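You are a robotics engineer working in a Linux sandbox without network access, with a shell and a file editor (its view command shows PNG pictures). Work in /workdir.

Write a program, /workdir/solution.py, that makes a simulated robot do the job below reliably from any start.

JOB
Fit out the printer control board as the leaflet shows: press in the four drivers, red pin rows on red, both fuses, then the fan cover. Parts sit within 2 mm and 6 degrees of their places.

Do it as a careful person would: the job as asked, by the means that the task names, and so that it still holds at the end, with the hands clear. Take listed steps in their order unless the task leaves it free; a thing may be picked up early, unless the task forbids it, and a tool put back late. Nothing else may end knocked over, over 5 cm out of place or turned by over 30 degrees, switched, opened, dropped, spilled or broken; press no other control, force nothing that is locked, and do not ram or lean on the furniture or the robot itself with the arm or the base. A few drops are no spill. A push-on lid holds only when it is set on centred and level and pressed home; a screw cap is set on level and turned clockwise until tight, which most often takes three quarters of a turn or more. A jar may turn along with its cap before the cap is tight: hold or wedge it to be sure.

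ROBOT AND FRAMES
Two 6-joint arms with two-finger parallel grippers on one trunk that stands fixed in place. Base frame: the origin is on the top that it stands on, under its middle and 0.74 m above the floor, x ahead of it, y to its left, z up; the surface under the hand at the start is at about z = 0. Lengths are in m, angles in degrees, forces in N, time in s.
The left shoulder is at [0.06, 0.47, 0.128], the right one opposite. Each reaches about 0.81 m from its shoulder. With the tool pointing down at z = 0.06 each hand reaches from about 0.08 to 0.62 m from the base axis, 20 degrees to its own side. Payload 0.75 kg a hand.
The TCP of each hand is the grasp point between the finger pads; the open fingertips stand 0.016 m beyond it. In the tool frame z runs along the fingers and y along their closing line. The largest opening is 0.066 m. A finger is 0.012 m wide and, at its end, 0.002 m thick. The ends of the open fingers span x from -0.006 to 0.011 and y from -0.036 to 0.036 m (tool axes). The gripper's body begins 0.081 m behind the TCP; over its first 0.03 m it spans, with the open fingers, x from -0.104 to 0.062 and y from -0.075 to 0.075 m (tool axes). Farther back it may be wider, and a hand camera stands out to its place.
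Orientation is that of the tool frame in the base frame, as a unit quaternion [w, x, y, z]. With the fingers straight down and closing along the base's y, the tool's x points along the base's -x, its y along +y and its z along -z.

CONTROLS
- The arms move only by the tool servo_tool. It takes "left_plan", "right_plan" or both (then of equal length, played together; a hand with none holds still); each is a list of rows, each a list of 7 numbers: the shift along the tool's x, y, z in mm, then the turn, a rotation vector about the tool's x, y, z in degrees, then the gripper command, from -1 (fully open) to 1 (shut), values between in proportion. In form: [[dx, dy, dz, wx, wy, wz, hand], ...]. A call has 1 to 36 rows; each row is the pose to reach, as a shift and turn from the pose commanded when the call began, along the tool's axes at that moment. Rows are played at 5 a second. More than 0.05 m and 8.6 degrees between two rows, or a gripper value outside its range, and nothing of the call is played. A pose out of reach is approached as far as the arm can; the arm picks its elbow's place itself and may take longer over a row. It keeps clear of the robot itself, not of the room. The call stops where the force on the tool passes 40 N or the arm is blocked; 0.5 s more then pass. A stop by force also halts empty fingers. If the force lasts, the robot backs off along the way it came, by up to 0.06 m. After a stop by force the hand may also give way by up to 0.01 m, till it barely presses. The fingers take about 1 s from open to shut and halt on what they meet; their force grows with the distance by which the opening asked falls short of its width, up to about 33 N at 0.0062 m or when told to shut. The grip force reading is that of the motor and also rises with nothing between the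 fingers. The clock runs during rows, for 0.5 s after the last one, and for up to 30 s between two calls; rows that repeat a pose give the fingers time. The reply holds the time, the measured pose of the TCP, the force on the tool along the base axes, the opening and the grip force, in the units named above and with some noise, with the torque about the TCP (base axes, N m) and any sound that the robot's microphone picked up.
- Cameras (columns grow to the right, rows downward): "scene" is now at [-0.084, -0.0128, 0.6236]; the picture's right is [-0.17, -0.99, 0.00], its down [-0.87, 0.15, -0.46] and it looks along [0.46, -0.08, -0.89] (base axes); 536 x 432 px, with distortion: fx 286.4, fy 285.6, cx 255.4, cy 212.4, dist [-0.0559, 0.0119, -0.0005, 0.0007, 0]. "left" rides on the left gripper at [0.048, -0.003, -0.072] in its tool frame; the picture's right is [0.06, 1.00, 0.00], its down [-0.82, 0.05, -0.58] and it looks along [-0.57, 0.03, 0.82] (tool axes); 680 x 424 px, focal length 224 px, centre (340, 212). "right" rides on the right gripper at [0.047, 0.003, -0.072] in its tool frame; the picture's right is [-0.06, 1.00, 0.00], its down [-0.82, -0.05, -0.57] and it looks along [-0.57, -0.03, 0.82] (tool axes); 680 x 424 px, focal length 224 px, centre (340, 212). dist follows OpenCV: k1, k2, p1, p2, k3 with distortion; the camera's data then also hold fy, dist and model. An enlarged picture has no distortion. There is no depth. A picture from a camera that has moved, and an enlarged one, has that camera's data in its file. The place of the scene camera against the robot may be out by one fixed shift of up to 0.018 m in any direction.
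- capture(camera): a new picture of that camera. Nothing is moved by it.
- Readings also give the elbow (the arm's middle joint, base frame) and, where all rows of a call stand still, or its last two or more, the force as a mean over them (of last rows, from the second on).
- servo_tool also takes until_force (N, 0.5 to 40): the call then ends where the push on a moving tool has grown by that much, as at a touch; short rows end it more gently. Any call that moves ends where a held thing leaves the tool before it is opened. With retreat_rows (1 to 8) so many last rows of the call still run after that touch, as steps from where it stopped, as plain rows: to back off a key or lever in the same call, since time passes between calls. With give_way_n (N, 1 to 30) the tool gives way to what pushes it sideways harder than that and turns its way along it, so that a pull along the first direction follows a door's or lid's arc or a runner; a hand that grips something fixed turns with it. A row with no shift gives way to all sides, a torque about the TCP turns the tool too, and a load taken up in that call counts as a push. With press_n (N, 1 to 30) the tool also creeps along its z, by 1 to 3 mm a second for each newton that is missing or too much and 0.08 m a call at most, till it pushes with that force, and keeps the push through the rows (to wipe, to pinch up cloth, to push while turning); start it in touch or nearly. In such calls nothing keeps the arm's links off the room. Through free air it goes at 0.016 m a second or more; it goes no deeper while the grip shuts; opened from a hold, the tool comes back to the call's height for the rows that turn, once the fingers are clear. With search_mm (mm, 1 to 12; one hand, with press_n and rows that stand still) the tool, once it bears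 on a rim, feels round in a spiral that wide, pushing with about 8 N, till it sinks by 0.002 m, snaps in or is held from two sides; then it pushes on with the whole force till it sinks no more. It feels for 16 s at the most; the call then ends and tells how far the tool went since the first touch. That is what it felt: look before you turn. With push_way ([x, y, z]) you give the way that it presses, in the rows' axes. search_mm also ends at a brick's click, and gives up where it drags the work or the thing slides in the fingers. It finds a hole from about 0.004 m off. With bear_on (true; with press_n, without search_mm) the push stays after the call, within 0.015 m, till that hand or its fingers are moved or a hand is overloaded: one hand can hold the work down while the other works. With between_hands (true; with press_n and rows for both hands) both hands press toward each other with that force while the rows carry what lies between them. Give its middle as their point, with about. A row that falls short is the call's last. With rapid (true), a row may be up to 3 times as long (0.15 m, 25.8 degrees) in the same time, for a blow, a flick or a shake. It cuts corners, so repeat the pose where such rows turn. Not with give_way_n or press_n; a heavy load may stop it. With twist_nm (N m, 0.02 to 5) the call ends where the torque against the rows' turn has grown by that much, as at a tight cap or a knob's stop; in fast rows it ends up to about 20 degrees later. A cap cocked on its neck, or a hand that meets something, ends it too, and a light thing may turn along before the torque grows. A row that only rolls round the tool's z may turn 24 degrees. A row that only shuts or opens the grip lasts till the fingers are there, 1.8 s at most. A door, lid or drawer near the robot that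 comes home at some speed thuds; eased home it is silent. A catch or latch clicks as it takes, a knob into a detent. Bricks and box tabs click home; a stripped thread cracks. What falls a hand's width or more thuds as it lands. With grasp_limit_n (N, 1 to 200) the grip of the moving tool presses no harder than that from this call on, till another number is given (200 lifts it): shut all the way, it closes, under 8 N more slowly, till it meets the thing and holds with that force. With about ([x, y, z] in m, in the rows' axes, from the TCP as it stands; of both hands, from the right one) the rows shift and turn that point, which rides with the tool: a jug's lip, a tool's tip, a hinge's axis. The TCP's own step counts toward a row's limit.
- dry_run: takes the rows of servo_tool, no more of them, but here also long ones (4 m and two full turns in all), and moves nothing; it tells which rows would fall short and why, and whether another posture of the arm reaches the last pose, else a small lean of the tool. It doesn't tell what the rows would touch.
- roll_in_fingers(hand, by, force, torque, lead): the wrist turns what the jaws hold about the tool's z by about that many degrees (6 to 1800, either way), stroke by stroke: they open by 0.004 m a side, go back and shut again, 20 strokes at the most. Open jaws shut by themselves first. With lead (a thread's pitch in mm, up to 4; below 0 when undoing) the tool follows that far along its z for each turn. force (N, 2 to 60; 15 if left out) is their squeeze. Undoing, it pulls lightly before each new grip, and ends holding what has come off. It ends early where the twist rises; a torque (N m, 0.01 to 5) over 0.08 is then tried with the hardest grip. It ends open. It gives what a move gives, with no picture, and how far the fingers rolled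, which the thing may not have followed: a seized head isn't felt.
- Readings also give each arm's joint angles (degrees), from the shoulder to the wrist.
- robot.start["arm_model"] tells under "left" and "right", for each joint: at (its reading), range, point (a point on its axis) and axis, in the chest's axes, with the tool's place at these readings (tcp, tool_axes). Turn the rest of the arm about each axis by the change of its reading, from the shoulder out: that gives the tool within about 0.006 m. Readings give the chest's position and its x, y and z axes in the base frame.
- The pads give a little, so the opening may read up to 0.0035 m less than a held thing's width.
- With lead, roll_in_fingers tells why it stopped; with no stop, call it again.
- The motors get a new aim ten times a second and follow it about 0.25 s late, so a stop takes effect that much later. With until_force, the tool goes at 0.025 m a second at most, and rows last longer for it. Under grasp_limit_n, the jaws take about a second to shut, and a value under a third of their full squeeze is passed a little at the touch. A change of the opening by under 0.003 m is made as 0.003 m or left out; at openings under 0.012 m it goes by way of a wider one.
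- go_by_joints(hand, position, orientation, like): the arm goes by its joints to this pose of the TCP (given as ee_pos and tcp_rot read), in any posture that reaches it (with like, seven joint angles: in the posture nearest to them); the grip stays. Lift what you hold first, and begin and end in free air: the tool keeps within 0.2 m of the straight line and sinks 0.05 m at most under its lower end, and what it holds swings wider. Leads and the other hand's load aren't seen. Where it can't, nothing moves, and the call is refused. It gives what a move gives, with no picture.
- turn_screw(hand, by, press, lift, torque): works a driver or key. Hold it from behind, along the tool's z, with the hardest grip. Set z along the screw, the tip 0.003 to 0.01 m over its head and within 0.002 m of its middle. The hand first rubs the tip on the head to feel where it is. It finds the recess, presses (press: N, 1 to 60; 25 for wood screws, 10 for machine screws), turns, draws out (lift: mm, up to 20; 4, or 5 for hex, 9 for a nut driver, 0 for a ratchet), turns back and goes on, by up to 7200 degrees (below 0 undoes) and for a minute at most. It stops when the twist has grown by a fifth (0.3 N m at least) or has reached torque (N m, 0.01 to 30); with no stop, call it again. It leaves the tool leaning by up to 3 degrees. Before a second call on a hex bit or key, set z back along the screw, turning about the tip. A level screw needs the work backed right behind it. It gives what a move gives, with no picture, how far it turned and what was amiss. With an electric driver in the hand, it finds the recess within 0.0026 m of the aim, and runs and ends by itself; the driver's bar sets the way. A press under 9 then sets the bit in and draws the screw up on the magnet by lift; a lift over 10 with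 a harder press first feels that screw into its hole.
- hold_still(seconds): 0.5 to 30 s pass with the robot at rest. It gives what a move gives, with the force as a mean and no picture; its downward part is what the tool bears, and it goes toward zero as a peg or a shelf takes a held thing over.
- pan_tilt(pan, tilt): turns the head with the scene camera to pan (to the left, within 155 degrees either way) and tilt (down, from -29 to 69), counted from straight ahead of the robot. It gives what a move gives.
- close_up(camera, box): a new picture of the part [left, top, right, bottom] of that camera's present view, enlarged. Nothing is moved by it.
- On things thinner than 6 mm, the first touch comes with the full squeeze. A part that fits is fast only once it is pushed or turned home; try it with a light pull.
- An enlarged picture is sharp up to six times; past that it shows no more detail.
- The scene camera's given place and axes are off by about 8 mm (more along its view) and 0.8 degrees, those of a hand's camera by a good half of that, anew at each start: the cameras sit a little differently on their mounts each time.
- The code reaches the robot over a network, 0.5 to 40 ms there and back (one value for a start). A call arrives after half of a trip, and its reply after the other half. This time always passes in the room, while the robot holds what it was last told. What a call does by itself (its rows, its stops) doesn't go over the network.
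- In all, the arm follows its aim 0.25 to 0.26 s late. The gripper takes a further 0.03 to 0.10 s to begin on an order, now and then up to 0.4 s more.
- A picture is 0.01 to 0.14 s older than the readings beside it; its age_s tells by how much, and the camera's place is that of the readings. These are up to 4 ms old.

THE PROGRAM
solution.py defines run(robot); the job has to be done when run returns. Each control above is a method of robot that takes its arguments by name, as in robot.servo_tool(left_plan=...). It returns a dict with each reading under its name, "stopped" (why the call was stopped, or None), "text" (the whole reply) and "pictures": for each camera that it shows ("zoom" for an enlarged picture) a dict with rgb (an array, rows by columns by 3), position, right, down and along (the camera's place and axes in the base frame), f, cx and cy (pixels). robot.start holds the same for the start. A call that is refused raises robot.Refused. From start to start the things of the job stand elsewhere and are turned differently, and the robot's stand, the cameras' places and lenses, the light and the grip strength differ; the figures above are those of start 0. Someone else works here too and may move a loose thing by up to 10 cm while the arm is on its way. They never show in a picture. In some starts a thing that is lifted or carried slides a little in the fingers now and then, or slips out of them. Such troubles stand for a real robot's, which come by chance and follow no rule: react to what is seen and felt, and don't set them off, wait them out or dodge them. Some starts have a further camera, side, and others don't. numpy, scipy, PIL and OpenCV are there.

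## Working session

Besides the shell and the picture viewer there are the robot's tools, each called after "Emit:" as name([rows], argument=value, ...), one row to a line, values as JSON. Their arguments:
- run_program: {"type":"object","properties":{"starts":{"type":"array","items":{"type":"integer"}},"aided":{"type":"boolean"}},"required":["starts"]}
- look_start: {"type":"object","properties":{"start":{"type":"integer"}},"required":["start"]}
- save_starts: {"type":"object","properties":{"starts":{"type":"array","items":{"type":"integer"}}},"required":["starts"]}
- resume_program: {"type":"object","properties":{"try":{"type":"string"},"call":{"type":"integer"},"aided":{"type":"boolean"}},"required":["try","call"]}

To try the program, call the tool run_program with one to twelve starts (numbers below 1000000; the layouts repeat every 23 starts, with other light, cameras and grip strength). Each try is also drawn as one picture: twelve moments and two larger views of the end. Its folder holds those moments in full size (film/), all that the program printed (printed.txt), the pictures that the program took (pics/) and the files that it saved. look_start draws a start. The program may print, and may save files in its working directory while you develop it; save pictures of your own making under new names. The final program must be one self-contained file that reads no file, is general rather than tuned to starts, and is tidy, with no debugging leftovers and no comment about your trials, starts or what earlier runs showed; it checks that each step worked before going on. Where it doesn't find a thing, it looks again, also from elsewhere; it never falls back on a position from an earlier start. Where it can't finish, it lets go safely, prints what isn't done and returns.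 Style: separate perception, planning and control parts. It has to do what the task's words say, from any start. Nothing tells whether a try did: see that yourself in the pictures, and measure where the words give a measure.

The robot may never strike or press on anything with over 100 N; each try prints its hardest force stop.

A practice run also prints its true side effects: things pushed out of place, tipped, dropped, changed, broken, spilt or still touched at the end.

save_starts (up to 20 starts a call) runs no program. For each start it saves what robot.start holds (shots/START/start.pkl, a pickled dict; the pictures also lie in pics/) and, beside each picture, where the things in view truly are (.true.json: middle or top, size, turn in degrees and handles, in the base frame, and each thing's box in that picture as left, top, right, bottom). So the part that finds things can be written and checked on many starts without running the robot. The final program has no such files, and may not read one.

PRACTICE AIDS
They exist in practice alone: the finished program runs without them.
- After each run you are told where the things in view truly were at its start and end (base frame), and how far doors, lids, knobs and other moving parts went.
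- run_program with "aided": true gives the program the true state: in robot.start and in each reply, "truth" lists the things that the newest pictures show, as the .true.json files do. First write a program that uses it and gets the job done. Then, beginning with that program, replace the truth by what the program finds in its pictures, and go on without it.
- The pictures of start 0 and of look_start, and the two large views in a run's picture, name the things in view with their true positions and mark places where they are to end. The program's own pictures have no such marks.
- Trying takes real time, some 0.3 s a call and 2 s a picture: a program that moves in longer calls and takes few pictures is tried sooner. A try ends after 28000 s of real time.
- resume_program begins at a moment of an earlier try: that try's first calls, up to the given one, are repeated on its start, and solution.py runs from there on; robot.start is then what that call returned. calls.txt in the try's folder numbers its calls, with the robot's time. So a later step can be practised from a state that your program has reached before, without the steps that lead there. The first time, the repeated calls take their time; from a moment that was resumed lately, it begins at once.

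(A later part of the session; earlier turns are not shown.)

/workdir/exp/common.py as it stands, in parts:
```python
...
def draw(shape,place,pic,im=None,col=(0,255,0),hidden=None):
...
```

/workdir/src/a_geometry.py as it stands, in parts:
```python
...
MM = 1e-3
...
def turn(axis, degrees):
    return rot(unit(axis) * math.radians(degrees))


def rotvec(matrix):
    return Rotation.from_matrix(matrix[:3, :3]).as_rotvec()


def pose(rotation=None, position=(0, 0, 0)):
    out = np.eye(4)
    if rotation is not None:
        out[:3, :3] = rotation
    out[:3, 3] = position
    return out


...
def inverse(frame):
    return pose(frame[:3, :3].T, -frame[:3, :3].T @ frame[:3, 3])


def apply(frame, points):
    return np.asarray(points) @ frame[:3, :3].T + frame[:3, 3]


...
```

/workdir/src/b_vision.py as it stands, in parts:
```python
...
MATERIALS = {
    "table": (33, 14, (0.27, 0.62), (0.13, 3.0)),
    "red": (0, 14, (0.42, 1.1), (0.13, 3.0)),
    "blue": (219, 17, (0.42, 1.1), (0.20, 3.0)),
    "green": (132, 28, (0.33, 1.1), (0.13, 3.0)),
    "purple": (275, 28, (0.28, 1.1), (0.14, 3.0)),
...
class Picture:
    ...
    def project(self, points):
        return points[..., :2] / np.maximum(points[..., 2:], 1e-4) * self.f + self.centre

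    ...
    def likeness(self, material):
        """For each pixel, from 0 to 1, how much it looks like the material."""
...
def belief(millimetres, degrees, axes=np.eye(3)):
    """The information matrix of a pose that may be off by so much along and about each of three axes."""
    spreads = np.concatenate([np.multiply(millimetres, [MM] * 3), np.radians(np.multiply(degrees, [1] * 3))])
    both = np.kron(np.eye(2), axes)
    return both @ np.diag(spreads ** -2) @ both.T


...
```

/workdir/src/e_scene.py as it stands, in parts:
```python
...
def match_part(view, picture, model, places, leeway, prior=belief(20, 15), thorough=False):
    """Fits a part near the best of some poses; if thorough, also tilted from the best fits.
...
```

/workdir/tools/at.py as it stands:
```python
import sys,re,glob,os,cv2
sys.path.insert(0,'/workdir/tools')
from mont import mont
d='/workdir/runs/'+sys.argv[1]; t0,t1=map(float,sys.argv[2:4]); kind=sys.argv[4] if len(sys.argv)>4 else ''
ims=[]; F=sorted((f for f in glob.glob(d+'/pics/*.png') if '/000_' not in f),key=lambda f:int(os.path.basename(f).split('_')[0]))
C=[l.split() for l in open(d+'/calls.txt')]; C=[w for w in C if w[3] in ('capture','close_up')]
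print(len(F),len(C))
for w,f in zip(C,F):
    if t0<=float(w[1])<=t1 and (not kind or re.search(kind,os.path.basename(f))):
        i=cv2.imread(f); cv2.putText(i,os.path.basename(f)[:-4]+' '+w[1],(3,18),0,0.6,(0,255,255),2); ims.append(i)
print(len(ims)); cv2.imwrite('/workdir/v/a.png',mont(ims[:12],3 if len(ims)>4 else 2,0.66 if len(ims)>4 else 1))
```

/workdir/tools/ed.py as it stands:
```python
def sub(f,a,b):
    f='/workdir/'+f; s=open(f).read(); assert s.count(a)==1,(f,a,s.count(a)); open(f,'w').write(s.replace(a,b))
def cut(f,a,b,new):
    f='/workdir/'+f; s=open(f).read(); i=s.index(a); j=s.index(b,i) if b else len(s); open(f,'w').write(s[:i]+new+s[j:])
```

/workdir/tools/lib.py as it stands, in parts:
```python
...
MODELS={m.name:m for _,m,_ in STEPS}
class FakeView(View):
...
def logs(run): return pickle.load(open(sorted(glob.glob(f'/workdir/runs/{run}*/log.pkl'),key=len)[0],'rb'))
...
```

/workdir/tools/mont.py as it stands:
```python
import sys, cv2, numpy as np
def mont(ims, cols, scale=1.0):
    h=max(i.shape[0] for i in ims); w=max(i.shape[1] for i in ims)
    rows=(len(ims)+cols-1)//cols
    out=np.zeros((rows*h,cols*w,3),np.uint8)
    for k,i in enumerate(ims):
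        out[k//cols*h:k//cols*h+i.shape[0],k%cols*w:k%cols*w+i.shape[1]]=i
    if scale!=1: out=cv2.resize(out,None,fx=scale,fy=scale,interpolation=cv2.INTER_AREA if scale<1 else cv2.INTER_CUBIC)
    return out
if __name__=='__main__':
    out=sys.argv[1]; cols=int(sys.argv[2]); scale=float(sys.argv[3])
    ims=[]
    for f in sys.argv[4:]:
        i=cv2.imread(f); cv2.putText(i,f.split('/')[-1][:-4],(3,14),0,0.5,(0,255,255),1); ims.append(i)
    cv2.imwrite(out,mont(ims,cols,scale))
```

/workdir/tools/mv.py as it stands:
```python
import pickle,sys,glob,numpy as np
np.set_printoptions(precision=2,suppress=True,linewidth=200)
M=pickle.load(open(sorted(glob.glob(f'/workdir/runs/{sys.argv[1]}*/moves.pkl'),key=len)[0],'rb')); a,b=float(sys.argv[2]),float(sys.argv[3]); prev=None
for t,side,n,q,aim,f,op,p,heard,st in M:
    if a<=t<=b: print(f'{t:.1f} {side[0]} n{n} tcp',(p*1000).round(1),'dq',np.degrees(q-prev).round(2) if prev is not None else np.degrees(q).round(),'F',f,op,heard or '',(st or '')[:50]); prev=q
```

```bash
cd /workdir && python3 tools/at.py 053_start109 1290 1322 && cp v/a.png v/b.png && python3 tools/at.py 053_start107 1078 1106; python3 tools/mv.py 053_start107 1080 1106 | cut -c1-150
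```

```text
860 860
14
618 618
10
1081.4 r n1 tcp [264.2  28.9  48.9] dq [ 83.  38.  77. -50.  65. 104.] F [ 0.7 -3.4  2. ] 0.018  
1082.1 r n1 tcp [263.5  28.5  46.5] dq [ 0.04  0.23 -0.01  0.13  0.05  0.13] F [-1.  -4.7  1.6] 0.018  
1082.8 r n1 tcp [263.5  28.2  44.5] dq [-0.01  0.22  0.01  0.02 -0.05 -0.23] F [ 0.6 -3.5  1.6] 0.018  
1083.5 r n1 tcp [263.3  28.5  44.1] dq [ 0.08  0.07  0.01 -0.18 -0.01 -0.01] F [-2.1 -2.4  3.1] 0.018  
1084.2 r n1 tcp [262.8  28.5  43.6] dq [ 0.06  0.05  0.02 -0.03  0.04 -0.18] F [-1.9 -8.4  4.1] 0.018  
1085.0 r n1 tcp [262.7  28.5  43.6] dq [ 0.01 -0.    0.    0.    0.    0.  ] F [-2.7 -2.6  8.2] 0.018  
1085.7 r n1 tcp [262.7  28.5  43.5] dq [-0.02 -0.   -0.01  0.09 -0.02 -0.03] F [ 1.5  3.6 10.5] 0.018  
1086.4 r n1 tcp [262.9  28.2  41.7] dq [-0.25 -0.12  0.26  0.6  -0.65  0.11] F [ 3.8  9.4 11.7] 0.018  
1088.2 r n1 tcp [263.2  28.   41.8] dq [-0.05 -0.07  0.08  0.04 -0.09 -0.02] F [ 0.8 -4.5 -1.8] 0.018  
1089.3 r n2 tcp [263.3  28.1  42. ] dq [ 0.01 -0.    0.01 -0.1   0.02  0.25] F [ 0.2  3.2 -0.7] 0.0282  
1092.2 r n12 tcp [263.1  27.2  85.5] dq [-0.03 -3.85 -2.08  1.87  3.94 -4.93] F [ 0.  -0.7 -4.2] 0.0282  
1092.9 r n1 tcp [263.2  26.8  85.4] dq [ 0.   -0.02  0.08 -0.07  0.03  0.39] F [ 0.5  7.7 -0.1] 0.0282  
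1094.4 r n2 tcp [263.1  26.6  84.9] dq [ 0.02  0.02  0.08 -0.05 -0.02  0.05] F [0.2 6.7 0.1] 0.066  
1099.6 r n23 tcp [ 268.7 -419.6  201.3] dq [-68.45 -62.02  45.2   45.13  16.9  -86.07] F [5.3 1.9 2.2] 0.066  
1104.9 l n20 tcp [274.4  27.4  86.1] dq [ -76.54   56.22  -46.51   -3.36   -8.27 -168.73] F [-4.2  8.7 -0.3] 0.066  
1105.9 r n1 tcp [ 268.  -420.   200.9] dq [ 76.48 -56.32  46.65   3.39   8.3  168.64] F [ 1.4  0.1 -1.7] 0.066  
```

View /workdir/v/b.png

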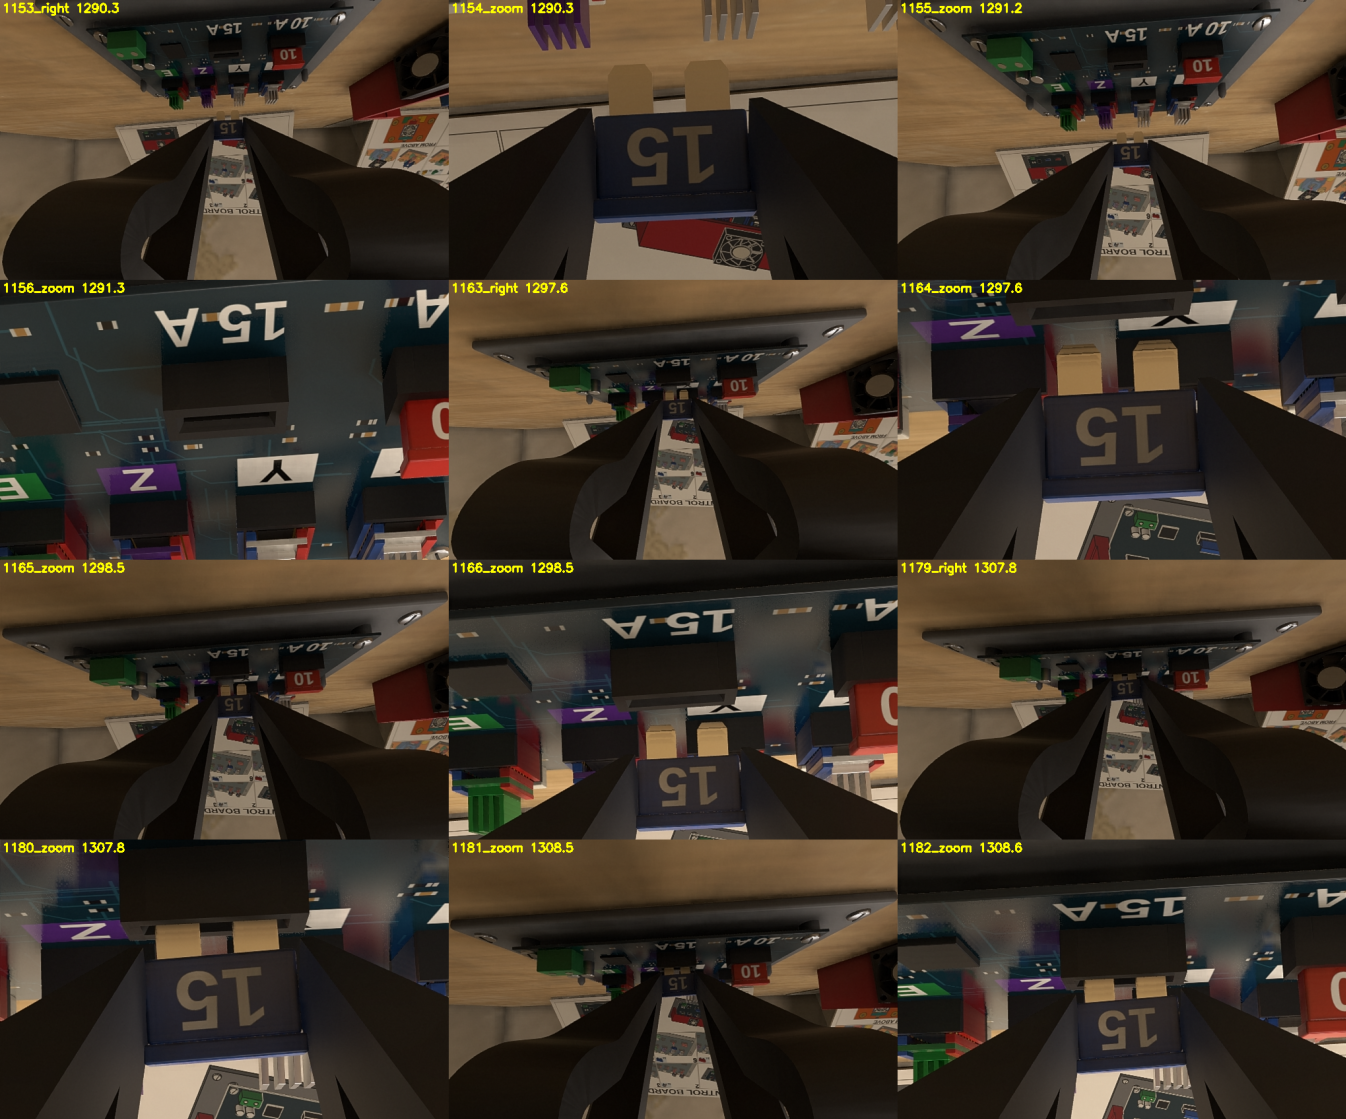

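View /workdir/v/a.png

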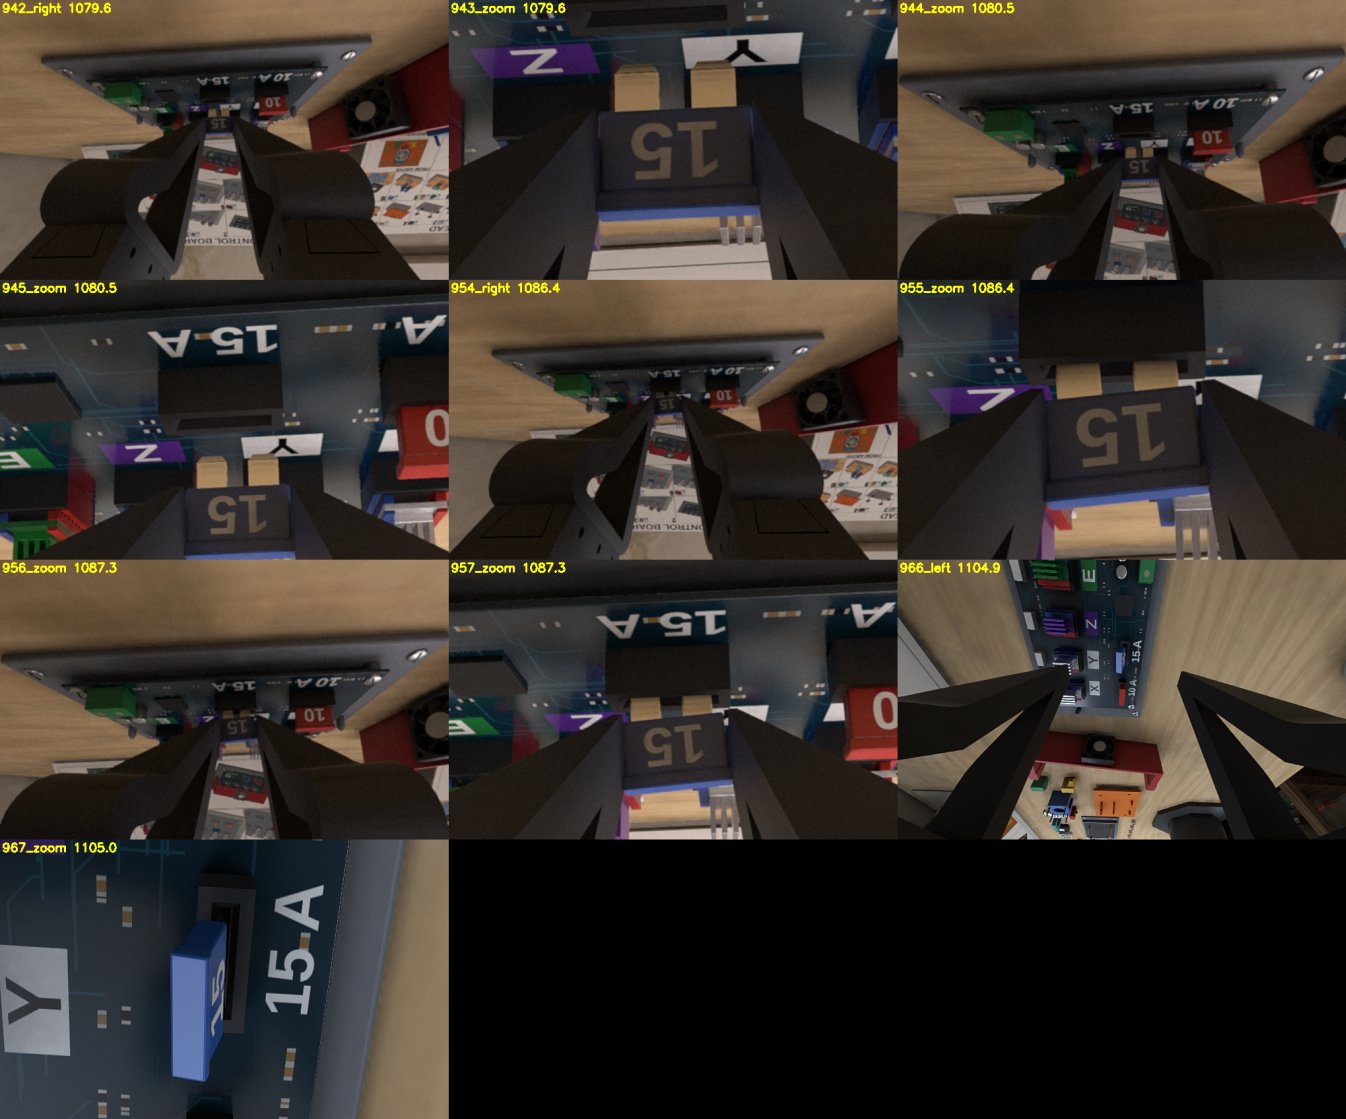

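```bash
cd /workdir && cat tools/pick.py dev/seat1.py tools/lib.py | head -80; python3 tools/pick.py 053_start109@1320.5,1433.2,1546.6,1772.9
```

```text
import sys,glob,os,cv2
sys.path.insert(0,'/workdir/tools')
from mont import mont
ims=[]
for spec in sys.argv[1:]:
    run,ts=spec.split('@'); d='/workdir/runs/'+run
    F=sorted((f for f in glob.glob(d+'/pics/*.png') if '/000_' not in f),key=lambda f:int(os.path.basename(f).split('_')[0]))
    C=[l.split() for l in open(d+'/calls.txt')]; C=[w for w in C if w[3] in ('capture','close_up')]
    for t in ts.split(','):
        w,f=[(w,f) for w,f in zip(C,F) if float(w[1])>=float(t) and 'zoom' in f][0]
        i=cv2.imread(f); cv2.putText(i,run[9:]+' '+w[1],(3,24),0,0.9,(0,255,255),2); ims.append(i)
cv2.imwrite('/workdir/v/a.png',mont(ims,4,0.5))
exec(open('/workdir/tools/lib.py').read())
out=[]
for run in sys.argv[1:]:
    sc=None
    for e in logs(run):
        if e['name']=='sight_board' : continue
        if e['name']=='track' and len(e['args'])>2 and abs(e['args'][2]-0.004)<1e-6:
            m=MODELS[e['args'][0]]; v=FakeView(e)
            board=[v.tool@T for n,T in e['held'] if n=='board'][0]
            seat=min((board@s for _,mm,s in STEPS if mm is m),key=lambda s:np.linalg.norm(s[:3,3]-e['args'][1][:3,3]))
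            p=sight_in_seat(v,m,seat)
            f=lambda p: 'None' if p is None else f"{(inverse(seat)@p)[:3,3]*1000} tilt {math.degrees(math.asin((inverse(seat)@p)[0,2])):.0f} s{edge_support(m.shape,inverse(v.camera)@p,v.picture,v.hidden)[0]:.2f} {stands_in(Thing(m,p),seat)}"
            if m.slender or p is None or not stands_in(Thing(m,p),seat): print(run[-2:],m.name[:3],round(e['t']),f(e['result']),'|',f(p))
import os,sys,glob,pickle
sys.path.insert(0,'/workdir/tools')
from mont import mont
for _f in sorted(glob.glob('/workdir/src/[a-y]_*.py')): exec(compile(open(_f).read(),_f,'exec'),globals())
exec(open('/workdir/exp/common.py').read(),globals())
import json
def load(path):
    d=json.load(open(path[:-4]+'.json')); d['rgb']=cv2.imread(path)[:,:,::-1]; return d
MODELS={m.name:m for _,m,_ in STEPS}
class FakeView(View):
    def __init__(s,e):
        s.e=e; s.picture=Picture(dict(rgb=cv2.imdecode(e['jpg'],1),f=e['f'],cx=e['centre'][0]+.5,cy=e['centre'][1]+.5),e['white'])
        s.eye=type('E',(),dict(mount=e['mount'])); s.screens=[(Shape(finger_blocks(e['opening'],0.5),20),np.eye(4))]
        for shp,T in e['held']: s.screens.append((([m.shape for m in MODELS.values() if m.name==shp or m.shape.blocks.shape==shp]+[BOARD])[0],T))
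    camera=property(lambda s:s.e['camera']); tool=property(lambda s:s.e['camera']@inverse(s.e['mount']))
    def enlarge(s,*a): return s.picture
def redo(e):
    un=lambda v: MODELS[v] if isinstance(v,str) else [un(x) for x in v] if isinstance(v,list) else v
    v=FakeView(e); return v,globals()[e['name']](v,*[un(a) for a in e['args']],**e['kw'])
def logs(run): return pickle.load(open(sorted(glob.glob(f'/workdir/runs/{run}*/log.pkl'),key=len)[0],'rb'))
def overlay(e,text=''):
    v=FakeView(e); r=e['result']; im=np.clip(v.picture.rgb[:,:,::-1]*170,0,255).astype(np.uint8).copy()
    if r is not None:
        sh,T=(MODELS[r[0]].shape,r[1]) if e['name']=='identify' else (BOARD,r) if e['name']=='sight_board' else (MODELS[e['args'][0]].shape,r)
        draw(sh,inverse(v.camera)@T,v.picture,im,hidden=v.hidden)
    return label(im,f"{text} {e['name'][:5]} t={e['t']:.0f}")
def load_scene(run):
    run,_,t=run.partition('@')
    d=pickle.load(open(sorted(glob.glob(f'/workdir/runs/{run}/scene*{t}*.pkl'))[-1],'rb'))
    robot=type('R',(),dict(start=d['start'])); arms=[]
    for side,off,room in d['arms']:
        a=Arm(robot,side); a.offsets=off; a.elbow_room=room; arms.append(a)
    sc=Scene(d['board'],robot_blocks([a.kinematics.shoulder for a in arms])); sc.clutter=d['clutter'].astype(np.float32); sc.loose=[Thing(MODELS[n],p) for n,p in d['loose']]
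    sc.seated=[Thing(MODELS[n],p) for n,p in d.get('seated',[])]
    return sc,arms
```

View /workdir/v/a.png

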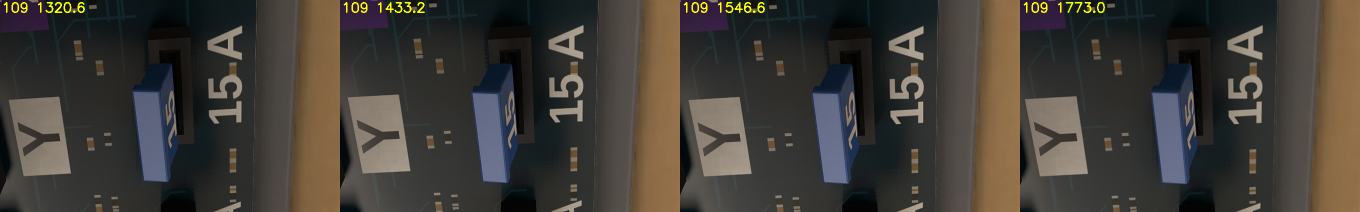

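```bash
cd /workdir && cat src/b_vision.py
```

```text
# ======================================================================================
# Perception: colours, block models and their fit to pictures
# ======================================================================================

TABLE_TINT = np.array([1.0, 0.83, 0.60], np.float32)    # the wood under white light

# name: hue, its tolerance (degrees), ranges of saturation and of brightness (the table's is 1)
MATERIALS = {
    "table": (33, 14, (0.27, 0.62), (0.13, 3.0)),
    "red": (0, 14, (0.42, 1.1), (0.13, 3.0)),
    "blue": (219, 17, (0.42, 1.1), (0.20, 3.0)),
    "green": (132, 28, (0.33, 1.1), (0.13, 3.0)),
    "purple": (275, 28, (0.28, 1.1), (0.14, 3.0)),
    "white": (0, 999, (-1.0, 0.21), (0.33, 3.0)),
    "metal": (0, 999, (-1.0, 0.23), (0.20, 3.0)),
    "gold": (45, 14, (0.60, 1.1), (0.15, 3.0)),
    "dark": (0, 999, (-1.0, 1.1), (-1.0, 0.40)),
    "finger": (0, 999, (-1.0, 1.1), (-1.0, 0.42)),
}
MATERIAL_INDEX = {name: i for i, name in enumerate(MATERIALS)}


def soft_within(values, low, high, softness):
    return np.clip(np.minimum(values - low, high - values) / softness + 0.5, 0, 1)


class Picture:
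    """A picture of a hand camera; white holds the channel values of white that is as bright as the table."""

    def __init__(self, data, white):
        self.rgb = data["rgb"].astype(np.float32) / white
        self.f = data["f"]
        self.centre = np.array([data["cx"], data["cy"]]) - 0.5
        self.size = np.array(self.rgb.shape[1::-1])
        self.forget()

    def forget(self):
        """Frees the maps that were worked out from the picture."""
        self._maps, self._hsv = {}, None

    def project(self, points):
        return points[..., :2] / np.maximum(points[..., 2:], 1e-4) * self.f + self.centre

    def rays(self, pixels):
        flat = (np.asarray(pixels, float) - self.centre) / self.f
        return np.concatenate([flat, np.ones_like(flat[..., :1])], axis=-1)

    def holds(self, pixels, margin=0):
        return np.all((pixels >= margin) & (pixels <= self.size - 1 - margin), axis=-1)

    def likeness(self, material):
        """For each pixel, from 0 to 1, how much it looks like the material."""
        if material not in self._maps:
            if self._hsv is None:
                self._hsv = cv2.split(cv2.cvtColor(cv2.GaussianBlur(self.rgb, (0, 0), 0.7) + 0.015, cv2.COLOR_RGB2HSV))
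            hue, saturation, value = self._hsv
            centre, tolerance, saturations, values = MATERIALS[material]
            self._maps[material] = (soft_within((hue - centre + 180) % 360 - 180, -tolerance, tolerance, 10)
                                    * soft_within(saturation, *saturations, 0.10)
                                    * soft_within(value, *values, 0.08)).astype(np.float32)
        return self._maps[material]

    def edges(self, blur=1.5):
        """For each pixel the way that its edge runs, as a doubled angle; clear edges have length 1 in any light."""
        if blur not in self._maps:
            root = cv2.GaussianBlur(np.sqrt(self.rgb + 0.02), (0, 0), blur)
            gx, gy = (cv2.Sobel(root, -1, *order) * blur for order in ((1, 0), (0, 1)))
            xx, xy, yy = ((a * b).sum(2) for a, b in ((gx, gx), (gx, gy), (gy, gy)))
            self._maps[blur] = np.dstack([xx - yy, 2 * xy]) / (xx + yy + 0.03)[..., None]
        return self._maps[blur]


def sample(image, pixels):
    """The image's values at fractional pixels, given as rows x columns x 2."""
    pixels = pixels.astype(np.float32)
    return cv2.remap(image, pixels[..., 0], pixels[..., 1], cv2.INTER_LINEAR, borderMode=cv2.BORDER_REPLICATE)


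class Shape:
    """A rigid thing made of blocks: (material, x range, y range, z range) in mm.

    Two more ranges give x and y at the second z, for a block that tapers. A material that ends
    in "?" takes up room, but its edges are not looked for.
    """

    FACES = [(0, 3, 1, 2), (4, 7, 6, 5), (0, 5, 4, 1), (2, 7, 3, 6), (0, 6, 2, 4), (1, 7, 5, 3)]
    EDGES = [(a, a | bit) for bit in (1, 2, 4) for a in range(8) if not a & bit]

    def __init__(self, blocks, spacing):
        self.materials = [block[0].rstrip("?") for block in blocks]
        self.kinds = np.array([MATERIAL_INDEX[name] for name in self.materials] + [-1])
        self.blocks = np.array([self.block_corners(*block[1:]) for block in blocks]) * MM
        self.corners = self.blocks.reshape(-1, 3)
        self.middle = (self.corners.min(0) + self.corners.max(0)) / 2
        self.radius = np.linalg.norm(self.corners - self.middle, axis=1).max()
        quads = self.blocks[:, self.FACES] / MM
        normals = unit(np.cross(quads[:, :, 1] - quads[:, :, 0], quads[:, :, 3] - quads[:, :, 2]))
        normals *= np.sign(np.sum(normals * (quads.mean(2) - quads.mean((1, 2))[:, None]), -1, keepdims=True))
        self.normals = normals.transpose(1, 0, 2).astype(np.float32)
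        self.offsets = np.sum(normals * quads.mean(2), -1).T * MM
        spots = [(index, a, b, (step + 0.5) / count)
                 for index, block in enumerate(blocks) if not block[0].endswith("?") for a, b in self.EDGES
                 for count in [int(np.linalg.norm(self.blocks[index, a] - self.blocks[index, b]) / spacing / MM + 0.4)]
                 for step in range(count)]
        self.owners, self.starts, self.ends, self.shares = map(np.array, zip(*spots))
        spans = self.blocks[self.owners, self.ends] - self.blocks[self.owners, self.starts]
        self.edge_points = self.blocks[self.owners, self.starts] + self.shares[:, None] * spans
        self.directions = unit(spans)

    @staticmethod
    def block_corners(xs, ys, zs, far_xs=None, far_ys=None):
        levels = ((xs, ys), (far_xs or xs, far_ys or ys))
        return [(levels[k][0][i], levels[k][1][j], zs[k]) for i in (0, 1) for j in (0, 1) for k in (0, 1)]

    def cast(self, place, rays):
        """Depth, block (-1 for none) and face that camera rays meet, with the shape at a place."""
        origin = -place[:3, :3].T @ place[:3, 3]
        rates = (rays @ place[:3, :3]).astype(np.float32) @ self.normals.transpose(0, 2, 1) + np.float32(1e-9)
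        depths = (self.offsets - self.normals @ origin).astype(np.float32)[:, None] / rates
        entries = np.where(rates < 0, depths, np.float32(-1))
        near = entries.max(0)
        near[(near > np.where(rates < 0, np.float32(9), depths).min(0)) | (near < 0)] = np.inf
        block = near.argmin(1)
        rows = np.arange(len(rays))
        depth = near[rows, block]
        return depth, np.where(np.isfinite(depth), block, -1), entries[:, rows, block].argmax(0)

    def hides(self, place, points):
        """Which of these points (camera frame) the shape stands in front of."""
        return self.cast(place, points)[0] < 0.995


@dataclass
class Edges:
    """Points on the edges of a shape that a picture should show, with the materials on their two sides."""
    picture: Picture
    index: np.ndarray
    before: np.ndarray
    after: np.ndarray


def edge_lines(shape, place, picture, index):
    points = apply(place, shape.edge_points[index])
    pixels = picture.project(points)
    along = unit(picture.project(points + 0.1 * MM * shape.directions[index] @ place[:3, :3].T) - pixels)
    return points, pixels, np.column_stack([-along[:, 1], along[:, 0]])


def visible_edges(shape, place, picture, hidden=None):
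    index = np.arange(len(shape.edge_points))
    points, pixels, normals = edge_lines(shape, place, picture, index)
    keep = picture.holds(pixels, 5) & (points[:, 2] > 0.01)
    if hidden is not None:
        keep[keep] = ~hidden(points[keep])
    index, points, pixels, normals = index[keep], points[keep], pixels[keep], normals[keep]
    side = normals * (0.06 * MM * picture.f / points[:, 2:])
    depth_a, block_a, face_a = shape.cast(place, picture.rays(pixels - side))
    depth_b, block_b, face_b = shape.cast(place, picture.rays(pixels + side))
    before, after = shape.kinds[block_a], shape.kinds[block_b]
    in_front = np.abs(np.minimum(depth_a, depth_b) - points[:, 2]) < 0.5 * MM
    own = (block_a == shape.owners[index]) | (block_b == shape.owners[index])
    stepped = np.maximum(depth_a, depth_b) > points[:, 2] + 2 * MM
    keep = in_front & own & ((before != after) | (face_a != face_b) | stepped)
    return Edges(picture, index[keep], before[keep], after[keep])


def find_edges(shape, place, edges, reach, sharp):
    """Looks across each edge for the step between its two materials or, if sharp, for the steepest change.

    Returns for each edge point where the step lies, the normal and a weight from 0 to 1.
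    """
    picture = edges.picture
    points, pixels, normals = edge_lines(shape, place, picture, edges.index)
    stride = np.maximum(reach * picture.f / points[:, 2] / 8, 0.5)
    steps = np.arange(-11, 12)
    track = pixels[:, None] + normals[:, None] * (stride[:, None] * steps)[..., None]
    sides = np.zeros((2,) + track.shape[:2], np.float32)
    for material in set(shape.materials):
        kind = MATERIAL_INDEX[material]
        for values, kinds in zip(sides, (edges.before, edges.after)):
            if np.any(kinds == kind):
                values[kinds == kind] = sample(picture.likeness(material), track[kinds == kind])
    plain = [(kinds < 0) | (kinds == MATERIAL_INDEX["dark"]) for kinds in (edges.before, edges.after)]
    for this, other in ((0, 1), (1, 0)):
        rows = plain[this] & ~plain[other]
        sides[this][rows] = 1 - sides[other][rows]
    contrast = sides[0] - sides[1]
    response = np.clip(sum(contrast[:, 3 - k:20 - k] - contrast[:, 3 + k:20 + k] for k in (1, 2, 3)) / 5, 0, 1)
    if sharp:
        colours = np.sqrt(np.maximum(sample(picture.rgb, track), 0) + 0.02)
        change = np.linalg.norm(colours[:, 4:21] - colours[:, 2:19], axis=2)
        fitting = np.where((edges.before == edges.after)[:, None], 0.5 * sides[0][:, 3:20], 0.15 + response)
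        response = change / (change.max(1, keepdims=True) + 0.06) * np.minimum(fitting, 1)
    best = (response * (1 - 0.5 * (steps[3:20] / 8) ** 2)).argmax(1).clip(1, 15)
    rows = np.arange(len(best))
    left, top, right = (response[rows, best + k] for k in (-1, 0, 1))
    fraction = np.clip((right - left) / (2 * np.maximum(2 * top - left - right, 1e-3)), -0.5, 0.5)
    return pixels + normals * ((best - 8 + fraction) * stride)[:, None], normals, top


@dataclass
class Fit:
    """A shape's pose in the camera's frame, the share of its edges that were found there and their count."""
    place: np.ndarray
    quality: float = 0.0
    count: int = 0
    information: np.ndarray = None


def belief(millimetres, degrees, axes=np.eye(3)):
    """The information matrix of a pose that may be off by so much along and about each of three axes."""
    spreads = np.concatenate([np.multiply(millimetres, [MM] * 3), np.radians(np.multiply(degrees, [1] * 3))])
    both = np.kron(np.eye(2), axes)
    return both @ np.diag(spreads ** -2) @ both.T


def fit_shape(shape, place, pictures, reaches, hidden=None, prior=belief(20, 15)):
    """Moves a shape from a guessed place until its edges lie on those in pictures of one camera pose.

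    reaches are the search distances (mm) of the rounds; prior is the belief in the guess.
    """
    guess, result = place, Fit(place)
    for reach in np.array(reaches) * MM:
        views = [visible_edges(shape, place, picture, hidden) for picture in pictures]
        views = [edges for edges in views if len(edges.index) >= 6]
        if not views:
            return Fit(place)
        found = [find_edges(shape, place, edges, reach, reach <= 0.6 * MM) for edges in views]
        local = np.vstack([shape.edge_points[edges.index] for edges in views])
        targets = np.vstack([edges.picture.rays(f[0])[:, :2] for edges, f in zip(views, found)])
        normals, weights = np.vstack([f[1] for f in found]), np.concatenate([f[2] for f in found])
        pixel = np.concatenate([np.full(len(edges.index), 1 / edges.picture.f) for edges in views])
        for scale in (0.6, 0.35, 0.2, 0.2):
            points = apply(place, local)
            pivot = apply(place, shape.middle)
            flat = points[:, :2] / points[:, 2:]
            misses = np.sum((targets - flat) * normals, 1) * points[:, 2]
            spread = np.maximum(scale * reach, 0.6 * pixel * points[:, 2])
            gradient = np.column_stack([normals, -np.sum(flat * normals, 1)])
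            jacobian = np.hstack([gradient, np.cross(points - pivot, gradient)])
            strength = weights / (1 + (misses / spread) ** 2) ** 2 / (3 * spread) ** 2
            information = jacobian.T @ (jacobian * strength[:, None])
            strayed = np.concatenate([pivot - apply(guess, shape.middle), rotvec(place[:3, :3] @ guess[:3, :3].T)])
            step = np.linalg.solve(information + prior, jacobian.T @ (strength * misses) - prior @ strayed)
            rotation = rot(step[3:])
            place = pose(rotation, pivot + step[:3] - rotation @ pivot) @ place
        outline = np.concatenate([edges.before != edges.after for edges in views])
        agreed = np.minimum(weights * 2, 1) * (np.abs(misses) < 2 * spread)
        result = Fit(place, float(agreed[outline].mean()) if outline.any() else 0.0, int(agreed.sum()), information)
    return result


def edge_supports(shape, place, picture, hidden, shifts):
    """How well, up to 1, the picture's edges bear out a shape's pose under each shift, and at how many points.

    Colours play no part.
    """
    index = visible_edges(shape, place, picture, hidden).index
    if len(index) < 30:
        return np.zeros(len(shifts)), 0
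    points, _, normals = edge_lines(shape, place, picture, index)
    ways = np.column_stack([normals[:, 0] ** 2 - normals[:, 1] ** 2, 2 * normals[:, 0] * normals[:, 1]])
    across = 1 - np.sum(unit(points) * (shape.directions[index] @ place[:3, :3].T), 1) ** 2      # 0 if seen end-on
    seen = sample(picture.edges(), picture.project(points + shifts[:, None]))
    return np.sum(seen * ways, 2) @ across / across.sum(), across.sum()


def edge_support(shape, place, picture, hidden):
    supports, count = edge_supports(shape, place, picture, hidden, np.zeros((1, 3)))
    return float(supports[0]), count


def scan(shape, places, picture, cell, leeway, unseen=False):
    """Slides the shape's coloured silhouette, at each of some places, over the picture by up to leeway (m).

    Returns (score, place) pairs, the best first. A score is the area (mm^2) that fits less that which does not;
    unseen pixels count for nothing.
    """
    depth = apply(places[0], shape.middle)[2]
    zoom = min(depth / (cell * picture.f), 1.0)
    pad = int((leeway + 2 * shape.radius) * picture.f * zoom / depth) + 2
    size = np.maximum(np.round(picture.size * zoom).astype(int), 1)
    zoom = size / picture.size
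    gains = {}
    for material in set(shape.materials) - {"dark"}:
        gain = picture.likeness(material) - 0.35 - 0.25 * picture.likeness("table") + 0.2 * picture.likeness("dark")
        gain = np.where(unseen, np.float32(0), gain)
        gains[MATERIAL_INDEX[material]] = np.pad(cv2.resize(gain, tuple(size), interpolation=cv2.INTER_AREA), pad)
    slack = int(leeway * picture.f * zoom[0] / depth) + 1
    results = []
    for place in places:
        corners = (picture.project(apply(place, shape.corners)) + 0.5) * zoom - 0.5
        low = np.maximum(np.floor(corners.min(0)).astype(int), slack - pad)
        high = np.minimum(np.ceil(corners.max(0)).astype(int) + 1, size + pad - slack)
        if np.any(high <= low):
            continue
        grid = np.stack(np.meshgrid(np.arange(low[0], high[0]), np.arange(low[1], high[1])), axis=-1)
        kinds = shape.kinds[shape.cast(place, picture.rays((grid.reshape(-1, 2) + 0.5) / zoom - 0.5))[1]]
        window = tuple(slice(low[i] + pad - slack, high[i] + pad + slack) for i in (1, 0))
        total = sum(cv2.matchTemplate(gain[window], (kinds == kind).reshape(grid.shape[:2]).astype(np.float32),
                                      cv2.TM_CCORR) for kind, gain in gains.items())
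        row, column = np.unravel_index(total.argmax(), total.shape)
        middle = apply(place, shape.middle)
        moved = picture.rays(picture.project(middle) + (np.array([column, row]) - slack) / zoom) * middle[2]
        area = (middle[2] / (picture.f * zoom[0] * MM)) ** 2
        results.append((float(total[row, column]) * area, shifted(place, moved - middle)))
    return sorted(results, key=lambda result: -result[0])
```

```bash
cd /workdir && cat > dev/seat2.py <<'E'
exec(open('/workdir/tools/lib.py').read())
ims=[]
for spec in sys.argv[1:]:
    run,ts=spec.split('@')
    L=logs(run)
    for t in ts.split(','):
        e=[e for e in L if e['name']=='sight_in_seat' and abs(e['t']-float(t))<1.5][0]
        v=FakeView(e); m=MODELS[e['args'][0]]; seat=e['args'][1]; p=v.picture
        turns=[turn(Y,l) for l in range(-24,25,6)]
        places=[seat@pose(r)@pose(None,Z*2*MM) for r in turns]
        a,s,pl=match_part(v,p,m,places,2*MM,belief(2,6))
        P=inverse(seat)@pl; print(spec,t,round(a),round(s,2),P[:3,3]*1000,np.degrees(rotvec(P)))
        h,sat,val=p._hsv
        c=p.project(apply(inverse(v.camera)@pl,np.array([0,0,12.2*MM]))).astype(int); print(' top hsv',h[c[1],c[0]],sat[c[1],c[0]],val[c[1],c[0]])
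        ims+= [draw(m.shape,inverse(v.camera)@pl,p,hidden=v.hidden), cv2.cvtColor((p.likeness(m.colour)*255).astype(np.uint8),cv2.COLOR_GRAY2BGR)]
cv2.imwrite('/workdir/v/a.png',mont(ims,2,1))
E
python3 dev/seat2.py 053_start109@1320.5 053_start107@1104.9
```

```text
053_start109@1320.5 1320.5 24 0.31 [1.7  1.29 2.92] [ -0.28 -12.07   1.69]
 top hsv 237.435 0.14982311 0.6029912
053_start107@1104.9 1104.9 25 0.22 [0.74 1.73 3.39] [  0.79 -12.05   1.94]
 top hsv 209.73212 0.025406752 0.2905774
```

View /workdir/v/a.png

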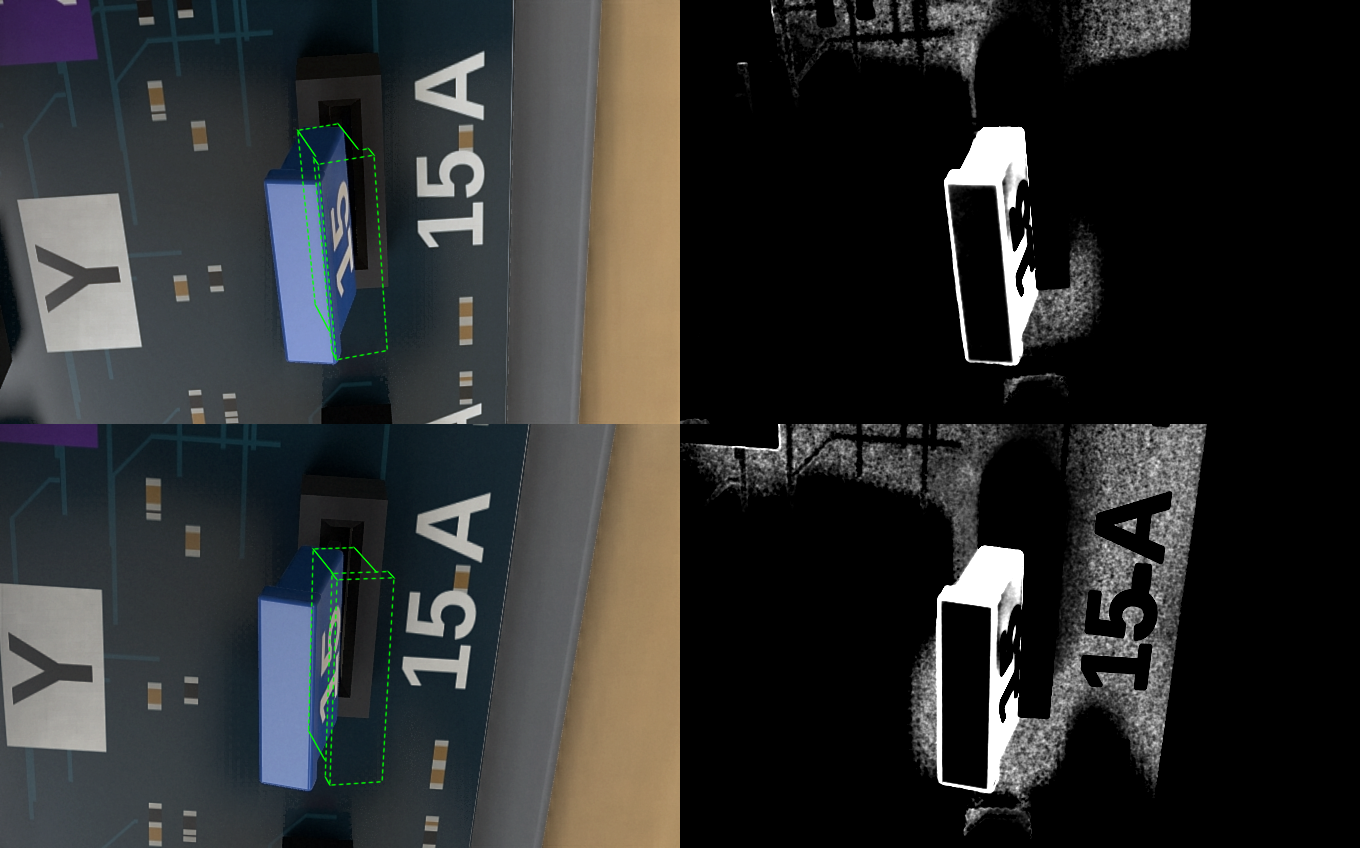

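```bash
cd /workdir && cat > /tmp/h.py <<'E'
exec(open('/workdir/tools/lib.py').read())
for run,t,pts in (('053_start109',1320.5,[(298,280),(330,160),(295,160),(70,230),(360,40),(120,20)]),('053_start107',1104.9,[(287,280),(335,160),(295,160),(30,200),(360,40),(50,10)])):
    e=[e for e in logs(run) if e['name']=='sight_in_seat' and abs(e['t']-t)<1.5][0]
    p=FakeView(e).picture; p.likeness('blue')
    for x,y in pts: print(run[-3:],(x,y),[round(float(c[y-2:y+3,x-2:x+3].mean()),2) for c in p._hsv])
E
python3 /tmp/h.py; ls dev tools; cat dev/mem.py | head -20; sed -n 1,110p src/d_cameras.py
```

```text
109 (298, 280) [224.38, 0.36, 1.18]
109 (330, 160) [220.4, 0.54, 0.6]
109 (295, 160) [213.85, 0.79, 0.36]
109 (70, 230) [36.62, 0.04, 0.99]
109 (360, 40) [197.74, 0.63, 0.13]
109 (120, 20) [200.2, 0.4, 0.24]
107 (287, 280) [221.56, 0.34, 1.09]
107 (335, 160) [220.96, 0.48, 0.63]
107 (295, 160) [213.6, 0.79, 0.34]
107 (30, 200) [44.3, 0.03, 0.88]
107 (360, 40) [201.82, 0.68, 0.13]
107 (50, 10) [266.63, 0.6, 0.5]
dev:
b1.py
b2.py
b3.py
b4.py
board.py
cover.py
cover_grid.py
dry.py
dry2.py
dry3.py
dry4.py
dry5.py
dryrows.pkl
dryset.pkl
fing.py
force.py
fplaces.pkl
fric.py
grasp_grid.py
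ident.py
idf.py
imp.py
kin.py
leaf.py
look1.py
mast.py
mast2.py
mem.py
parts.py
places3.pkl
plan.py
plan1.py
regress.py
seat1.py
seat2.py
sup.py
supp.py
sync.py
where.py
why.py

tools:
at.py
ba.py
brief.py
drops.py
ed.py
fuse.py
ins.py
ins2.py
lagm.py
lib.py
mont.py
mv.py
pick.py
show.py
import resource,tracemalloc
exec(open('/workdir/tools/lib.py').read())
rss=lambda: resource.getrusage(resource.RUSAGE_SELF).ru_maxrss//1024
print('import',rss())
sc,arms=load_scene('047_start58@0222'); print('scene',rss())
tracemalloc.start()
def peak(name,f):
    tracemalloc.reset_peak(); t=time.process_time(); r=f(); print(name,'peak MB',tracemalloc.get_traced_memory()[1]>>20,'rss',rss(),'cpu',round(time.process_time()-t,1)); return r
peak('relief',lambda: sc.relief())
for label_,model,seat in sc.open_steps()[::2]:
    peak(label_,lambda: plan_step(sc,arms,model,seat))
L=logs('047_start58'); print('log',rss())
for name in ('identify','track','sight_board'):
    for e in [e for e in L if e['name']==name][:40:10]: peak(name+str(e['kw']),lambda: redo(e))


# ======================================================================================
# Perception: the hand cameras, the board, and calibration of the arms against it
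# ======================================================================================

def camera_pose(data):
    axes = np.column_stack([data["right"], data["down"], data["along"]])
    return pose(Rotation.from_matrix(axes).as_matrix(), data["position"])


def table_white(rgb):
    """White as bright as the table, from a picture in which the table is the commonest bright colour."""
    colours = rgb[:260:3, ::3].reshape(-1, 3).astype(np.float32) + 1
    colours = colours[colours.sum(1) > 0.5 * np.median(colours.sum(1))]
    tints = np.log(colours[:, ::2] / colours[:, 1:2])
    distances = np.linalg.norm(tints - np.log(TABLE_TINT[::2] / TABLE_TINT[1]), axis=1)
    chosen = distances < 0.3
    for _ in range(5):
        chosen = np.linalg.norm(tints - np.median(tints[chosen] if chosen.any() else tints, 0), axis=1) < 0.12
    return np.median(colours[chosen], 0) / TABLE_TINT


def fill_outline(canvas, pixels, value):
    corners = np.round(np.clip(pixels, -30000, 30000) * 8).astype(np.int32)
    cv2.fillConvexPoly(canvas, cv2.convexHull(corners), value, shift=3)


class Eye:
    """The camera on one hand. mount is its calibrated pose in the tool frame."""

    def __init__(self, robot, arm):
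        self.robot, self.arm = robot, arm
        self.read_mount = inverse(arm.read_tool) @ camera_pose(robot.start["pictures"][arm.side])
        self.mount = self.read_mount
        self.white = None

    def look(self):
        data = self.robot.capture(camera=self.arm.side)["pictures"][self.arm.side]
        if self.white is None:
            self.white = table_white(data["rgb"])
        return View(self, data)

    def joints(self, data):
        return self.arm.kinematics.solve(camera_pose(data) @ inverse(self.read_mount))[0]

    def aimed_at(self, point, distance, yaw, tilt):
        """The tool pose from which a point is seen at a distance, above the fingertips."""
        tool = pointing_down(point, yaw, tilt)
        return shifted(tool, -tool[:3, :3] @ (self.read_mount[:3, 3] + distance * unit([-0.2, 0, 1])))


class View:
    """A picture from one posture of an arm. While the arm stays there, parts of it can be enlarged."""

    def __init__(self, eye, data):
        self.eye, self.picture, self.q = eye, Picture(data, eye.white), eye.joints(data)
        self.screens = [(Shape(finger_blocks(eye.arm.opening, 0.5), 20), np.eye(4))]

    @property
    def tool(self):
        return self.eye.arm.kinematics.forward(self.q + self.eye.arm.offsets)

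    @property
    def camera(self):
        return self.tool @ self.eye.mount

    def past(self, shape, place):
        """The same view, knowing that a shape at a pose of the base frame may stand in the way."""
        view = copy.copy(self)
        view.screens = self.screens + [(shape, inverse(self.tool) @ place)]
        return view

    def hidden(self, points):
        """Which of these points (camera frame) the fingers or other screens stand in front of."""
        return np.any([shape.hides(inverse(self.eye.mount) @ place, points) for shape, place in self.screens], axis=0)

    def pixels(self, points):
        """Where points of the base frame lie in the picture, and which of them it shows."""
        local = apply(inverse(self.camera), np.reshape(points, (-1, 3)))
        pixels = self.picture.project(local)
        shown = self.picture.holds(pixels) & (local[:, 2] > 0.01)
        shown[shown] = ~self.hidden(local[shown])
        return pixels.reshape(np.shape(points)[:-1] + (2,)), shown.reshape(np.shape(points)[:-1])

    def on_plane(self, pixels, height):
        """The points of a level plane that are seen at these pixels."""
        rays = self.picture.rays(pixels) @ self.camera[:3, :3].T
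        return self.camera[:3, 3] + rays * (height - self.camera[2, 3]) / np.minimum(rays[..., 2:], -1e-3)

    def enlarge(self, points, border=0.0):
        """A close-up that takes in these points of the base frame, with a border (m) around them."""
        local = apply(inverse(self.camera), np.reshape(points, (-1, 3)))
        pixels = np.clip(self.picture.project(local), 0, self.picture.size)
        extent = np.ptp(pixels, axis=0) + 2 * border * self.picture.f / max(local[:, 2].mean(), 0.03)
        size = self.picture.size * np.clip(np.max(extent / self.picture.size), 1 / 6, 0.95)
        corner = np.clip((pixels.min(0) + pixels.max(0) - size) / 2, 0, self.picture.size - size)
        box = np.round(np.concatenate([corner, corner + size])).astype(int).tolist()
        data = self.eye.robot.close_up(camera=self.eye.arm.side, box=box)["pictures"]["zoom"]
        self.q = self.eye.joints(data)
        return Picture(data, self.eye.white)

    def outline(self, blocks, border, picture=None):
        """The pixels of a picture that blocks (corners in the base frame) cover, with a border."""
        picture = picture or self.picture
        mask = np.zeros(picture.rgb.shape[:2], np.uint8)
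        for corners in apply(inverse(self.camera), np.reshape(blocks, (-1, 8, 3))):
            if corners[:, 2].min() > 0.005:
                fill_outline(mask, picture.project(corners), 1)
        return cv2.dilate(mask, np.ones((2 * border + 1,) * 2)) > 0
```

```bash
cd /workdir && cat dev/regress.py; python3 - <<'E'
exec(open('/workdir/tools/ed.py').read())
f='src/b_vision.py'
sub(f,'''            centre, tolerance, saturations, values = MATERIALS[material]
''','''            centre, tolerance, saturations, values = MATERIALS[material]
            if material in GLOSSY:
                saturation = np.minimum(saturation * np.maximum(value / 0.7, 1), 1)
''')
sub(f,'''MATERIAL_INDEX =''','''GLOSSY = ("red", "blue", "green", "purple")             # glare makes these brighter and paler
MATERIAL_INDEX =''')
E
python3 dev/seat2.py 053_start109@1320.5,1772.9 053_start107@1104.9; ls -d runs/04[6-9]* runs/05* | tr '\n' ' '
```

```text
exec(open('/workdir/tools/lib.py').read())
import time
for run in sys.argv[1:]:
    L=logs(run); n=bad=0; t0=time.time()
    for i,e in enumerate(L):
        if e['name']=='sight_board' or e['kw'].get('any_pose') or (e['name']=='identify' and len(e['args'])>2 and e['args'][2]): continue
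        v,r=redo(e); old=e['result']; n+=1
        if e['name']=='identify': new=r and (r.model.name,r.place); a=old and old[1]; b=new and new[1]
        else: a,b=old,r
        if (a is None)!=(b is None): print(run,i,e['name'],'old',a is not None,'new',b is not None); bad+=1
        elif a is not None:
            d,ang=gap(a,b)
            if d>0.7*MM or (ang>2.5 and ang<175): print(run,i,e['name'],e['args'][0] if e['name']=='track' else old[0],round(d*1000,1),round(ang,1)); bad+=1
    print(run,n,'calls',bad,'differ',round(time.time()-t0),'s')
053_start109@1320.5,1772.9 1320.5 93 0.76 [1.16 1.   3.71] [-3.57 14.24  1.16]
 top hsv 224.24004 0.36399427 1.1781483
053_start109@1320.5,1772.9 1772.9 90 0.78 [1.34 1.32 3.84] [-4.45 14.25  0.97]
 top hsv 224.28015 0.3545837 1.2488728
053_start107@1104.9 1104.9 96 0.69 [1.67 2.42 2.84] [-1.84 16.9   1.75]
 top hsv 221.25468 0.34789768 1.082724
runs/046_start37 runs/047_start46 runs/047_start50 runs/047_start54 runs/047_start58 runs/048_start50 runs/049_start24 runs/049_start25 runs/049_start26 runs/049_start28 runs/049_start29 runs/049_start30 runs/049_start32 runs/049_start33 runs/050_start29 runs/051_start100 runs/051_start101 runs/051_start102 runs/051_start103 runs/051_start104 runs/051_start105 runs/051_start106 runs/051_start107 runs/051_start108 runs/051_start109 runs/051_start110 runs/051_start111 runs/052_start102 runs/052_start107 runs/052_start109 runs/052_start110 runs/052_start111 runs/052_start28 runs/053_start102 runs/053_start107 runs/053_start109 
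```

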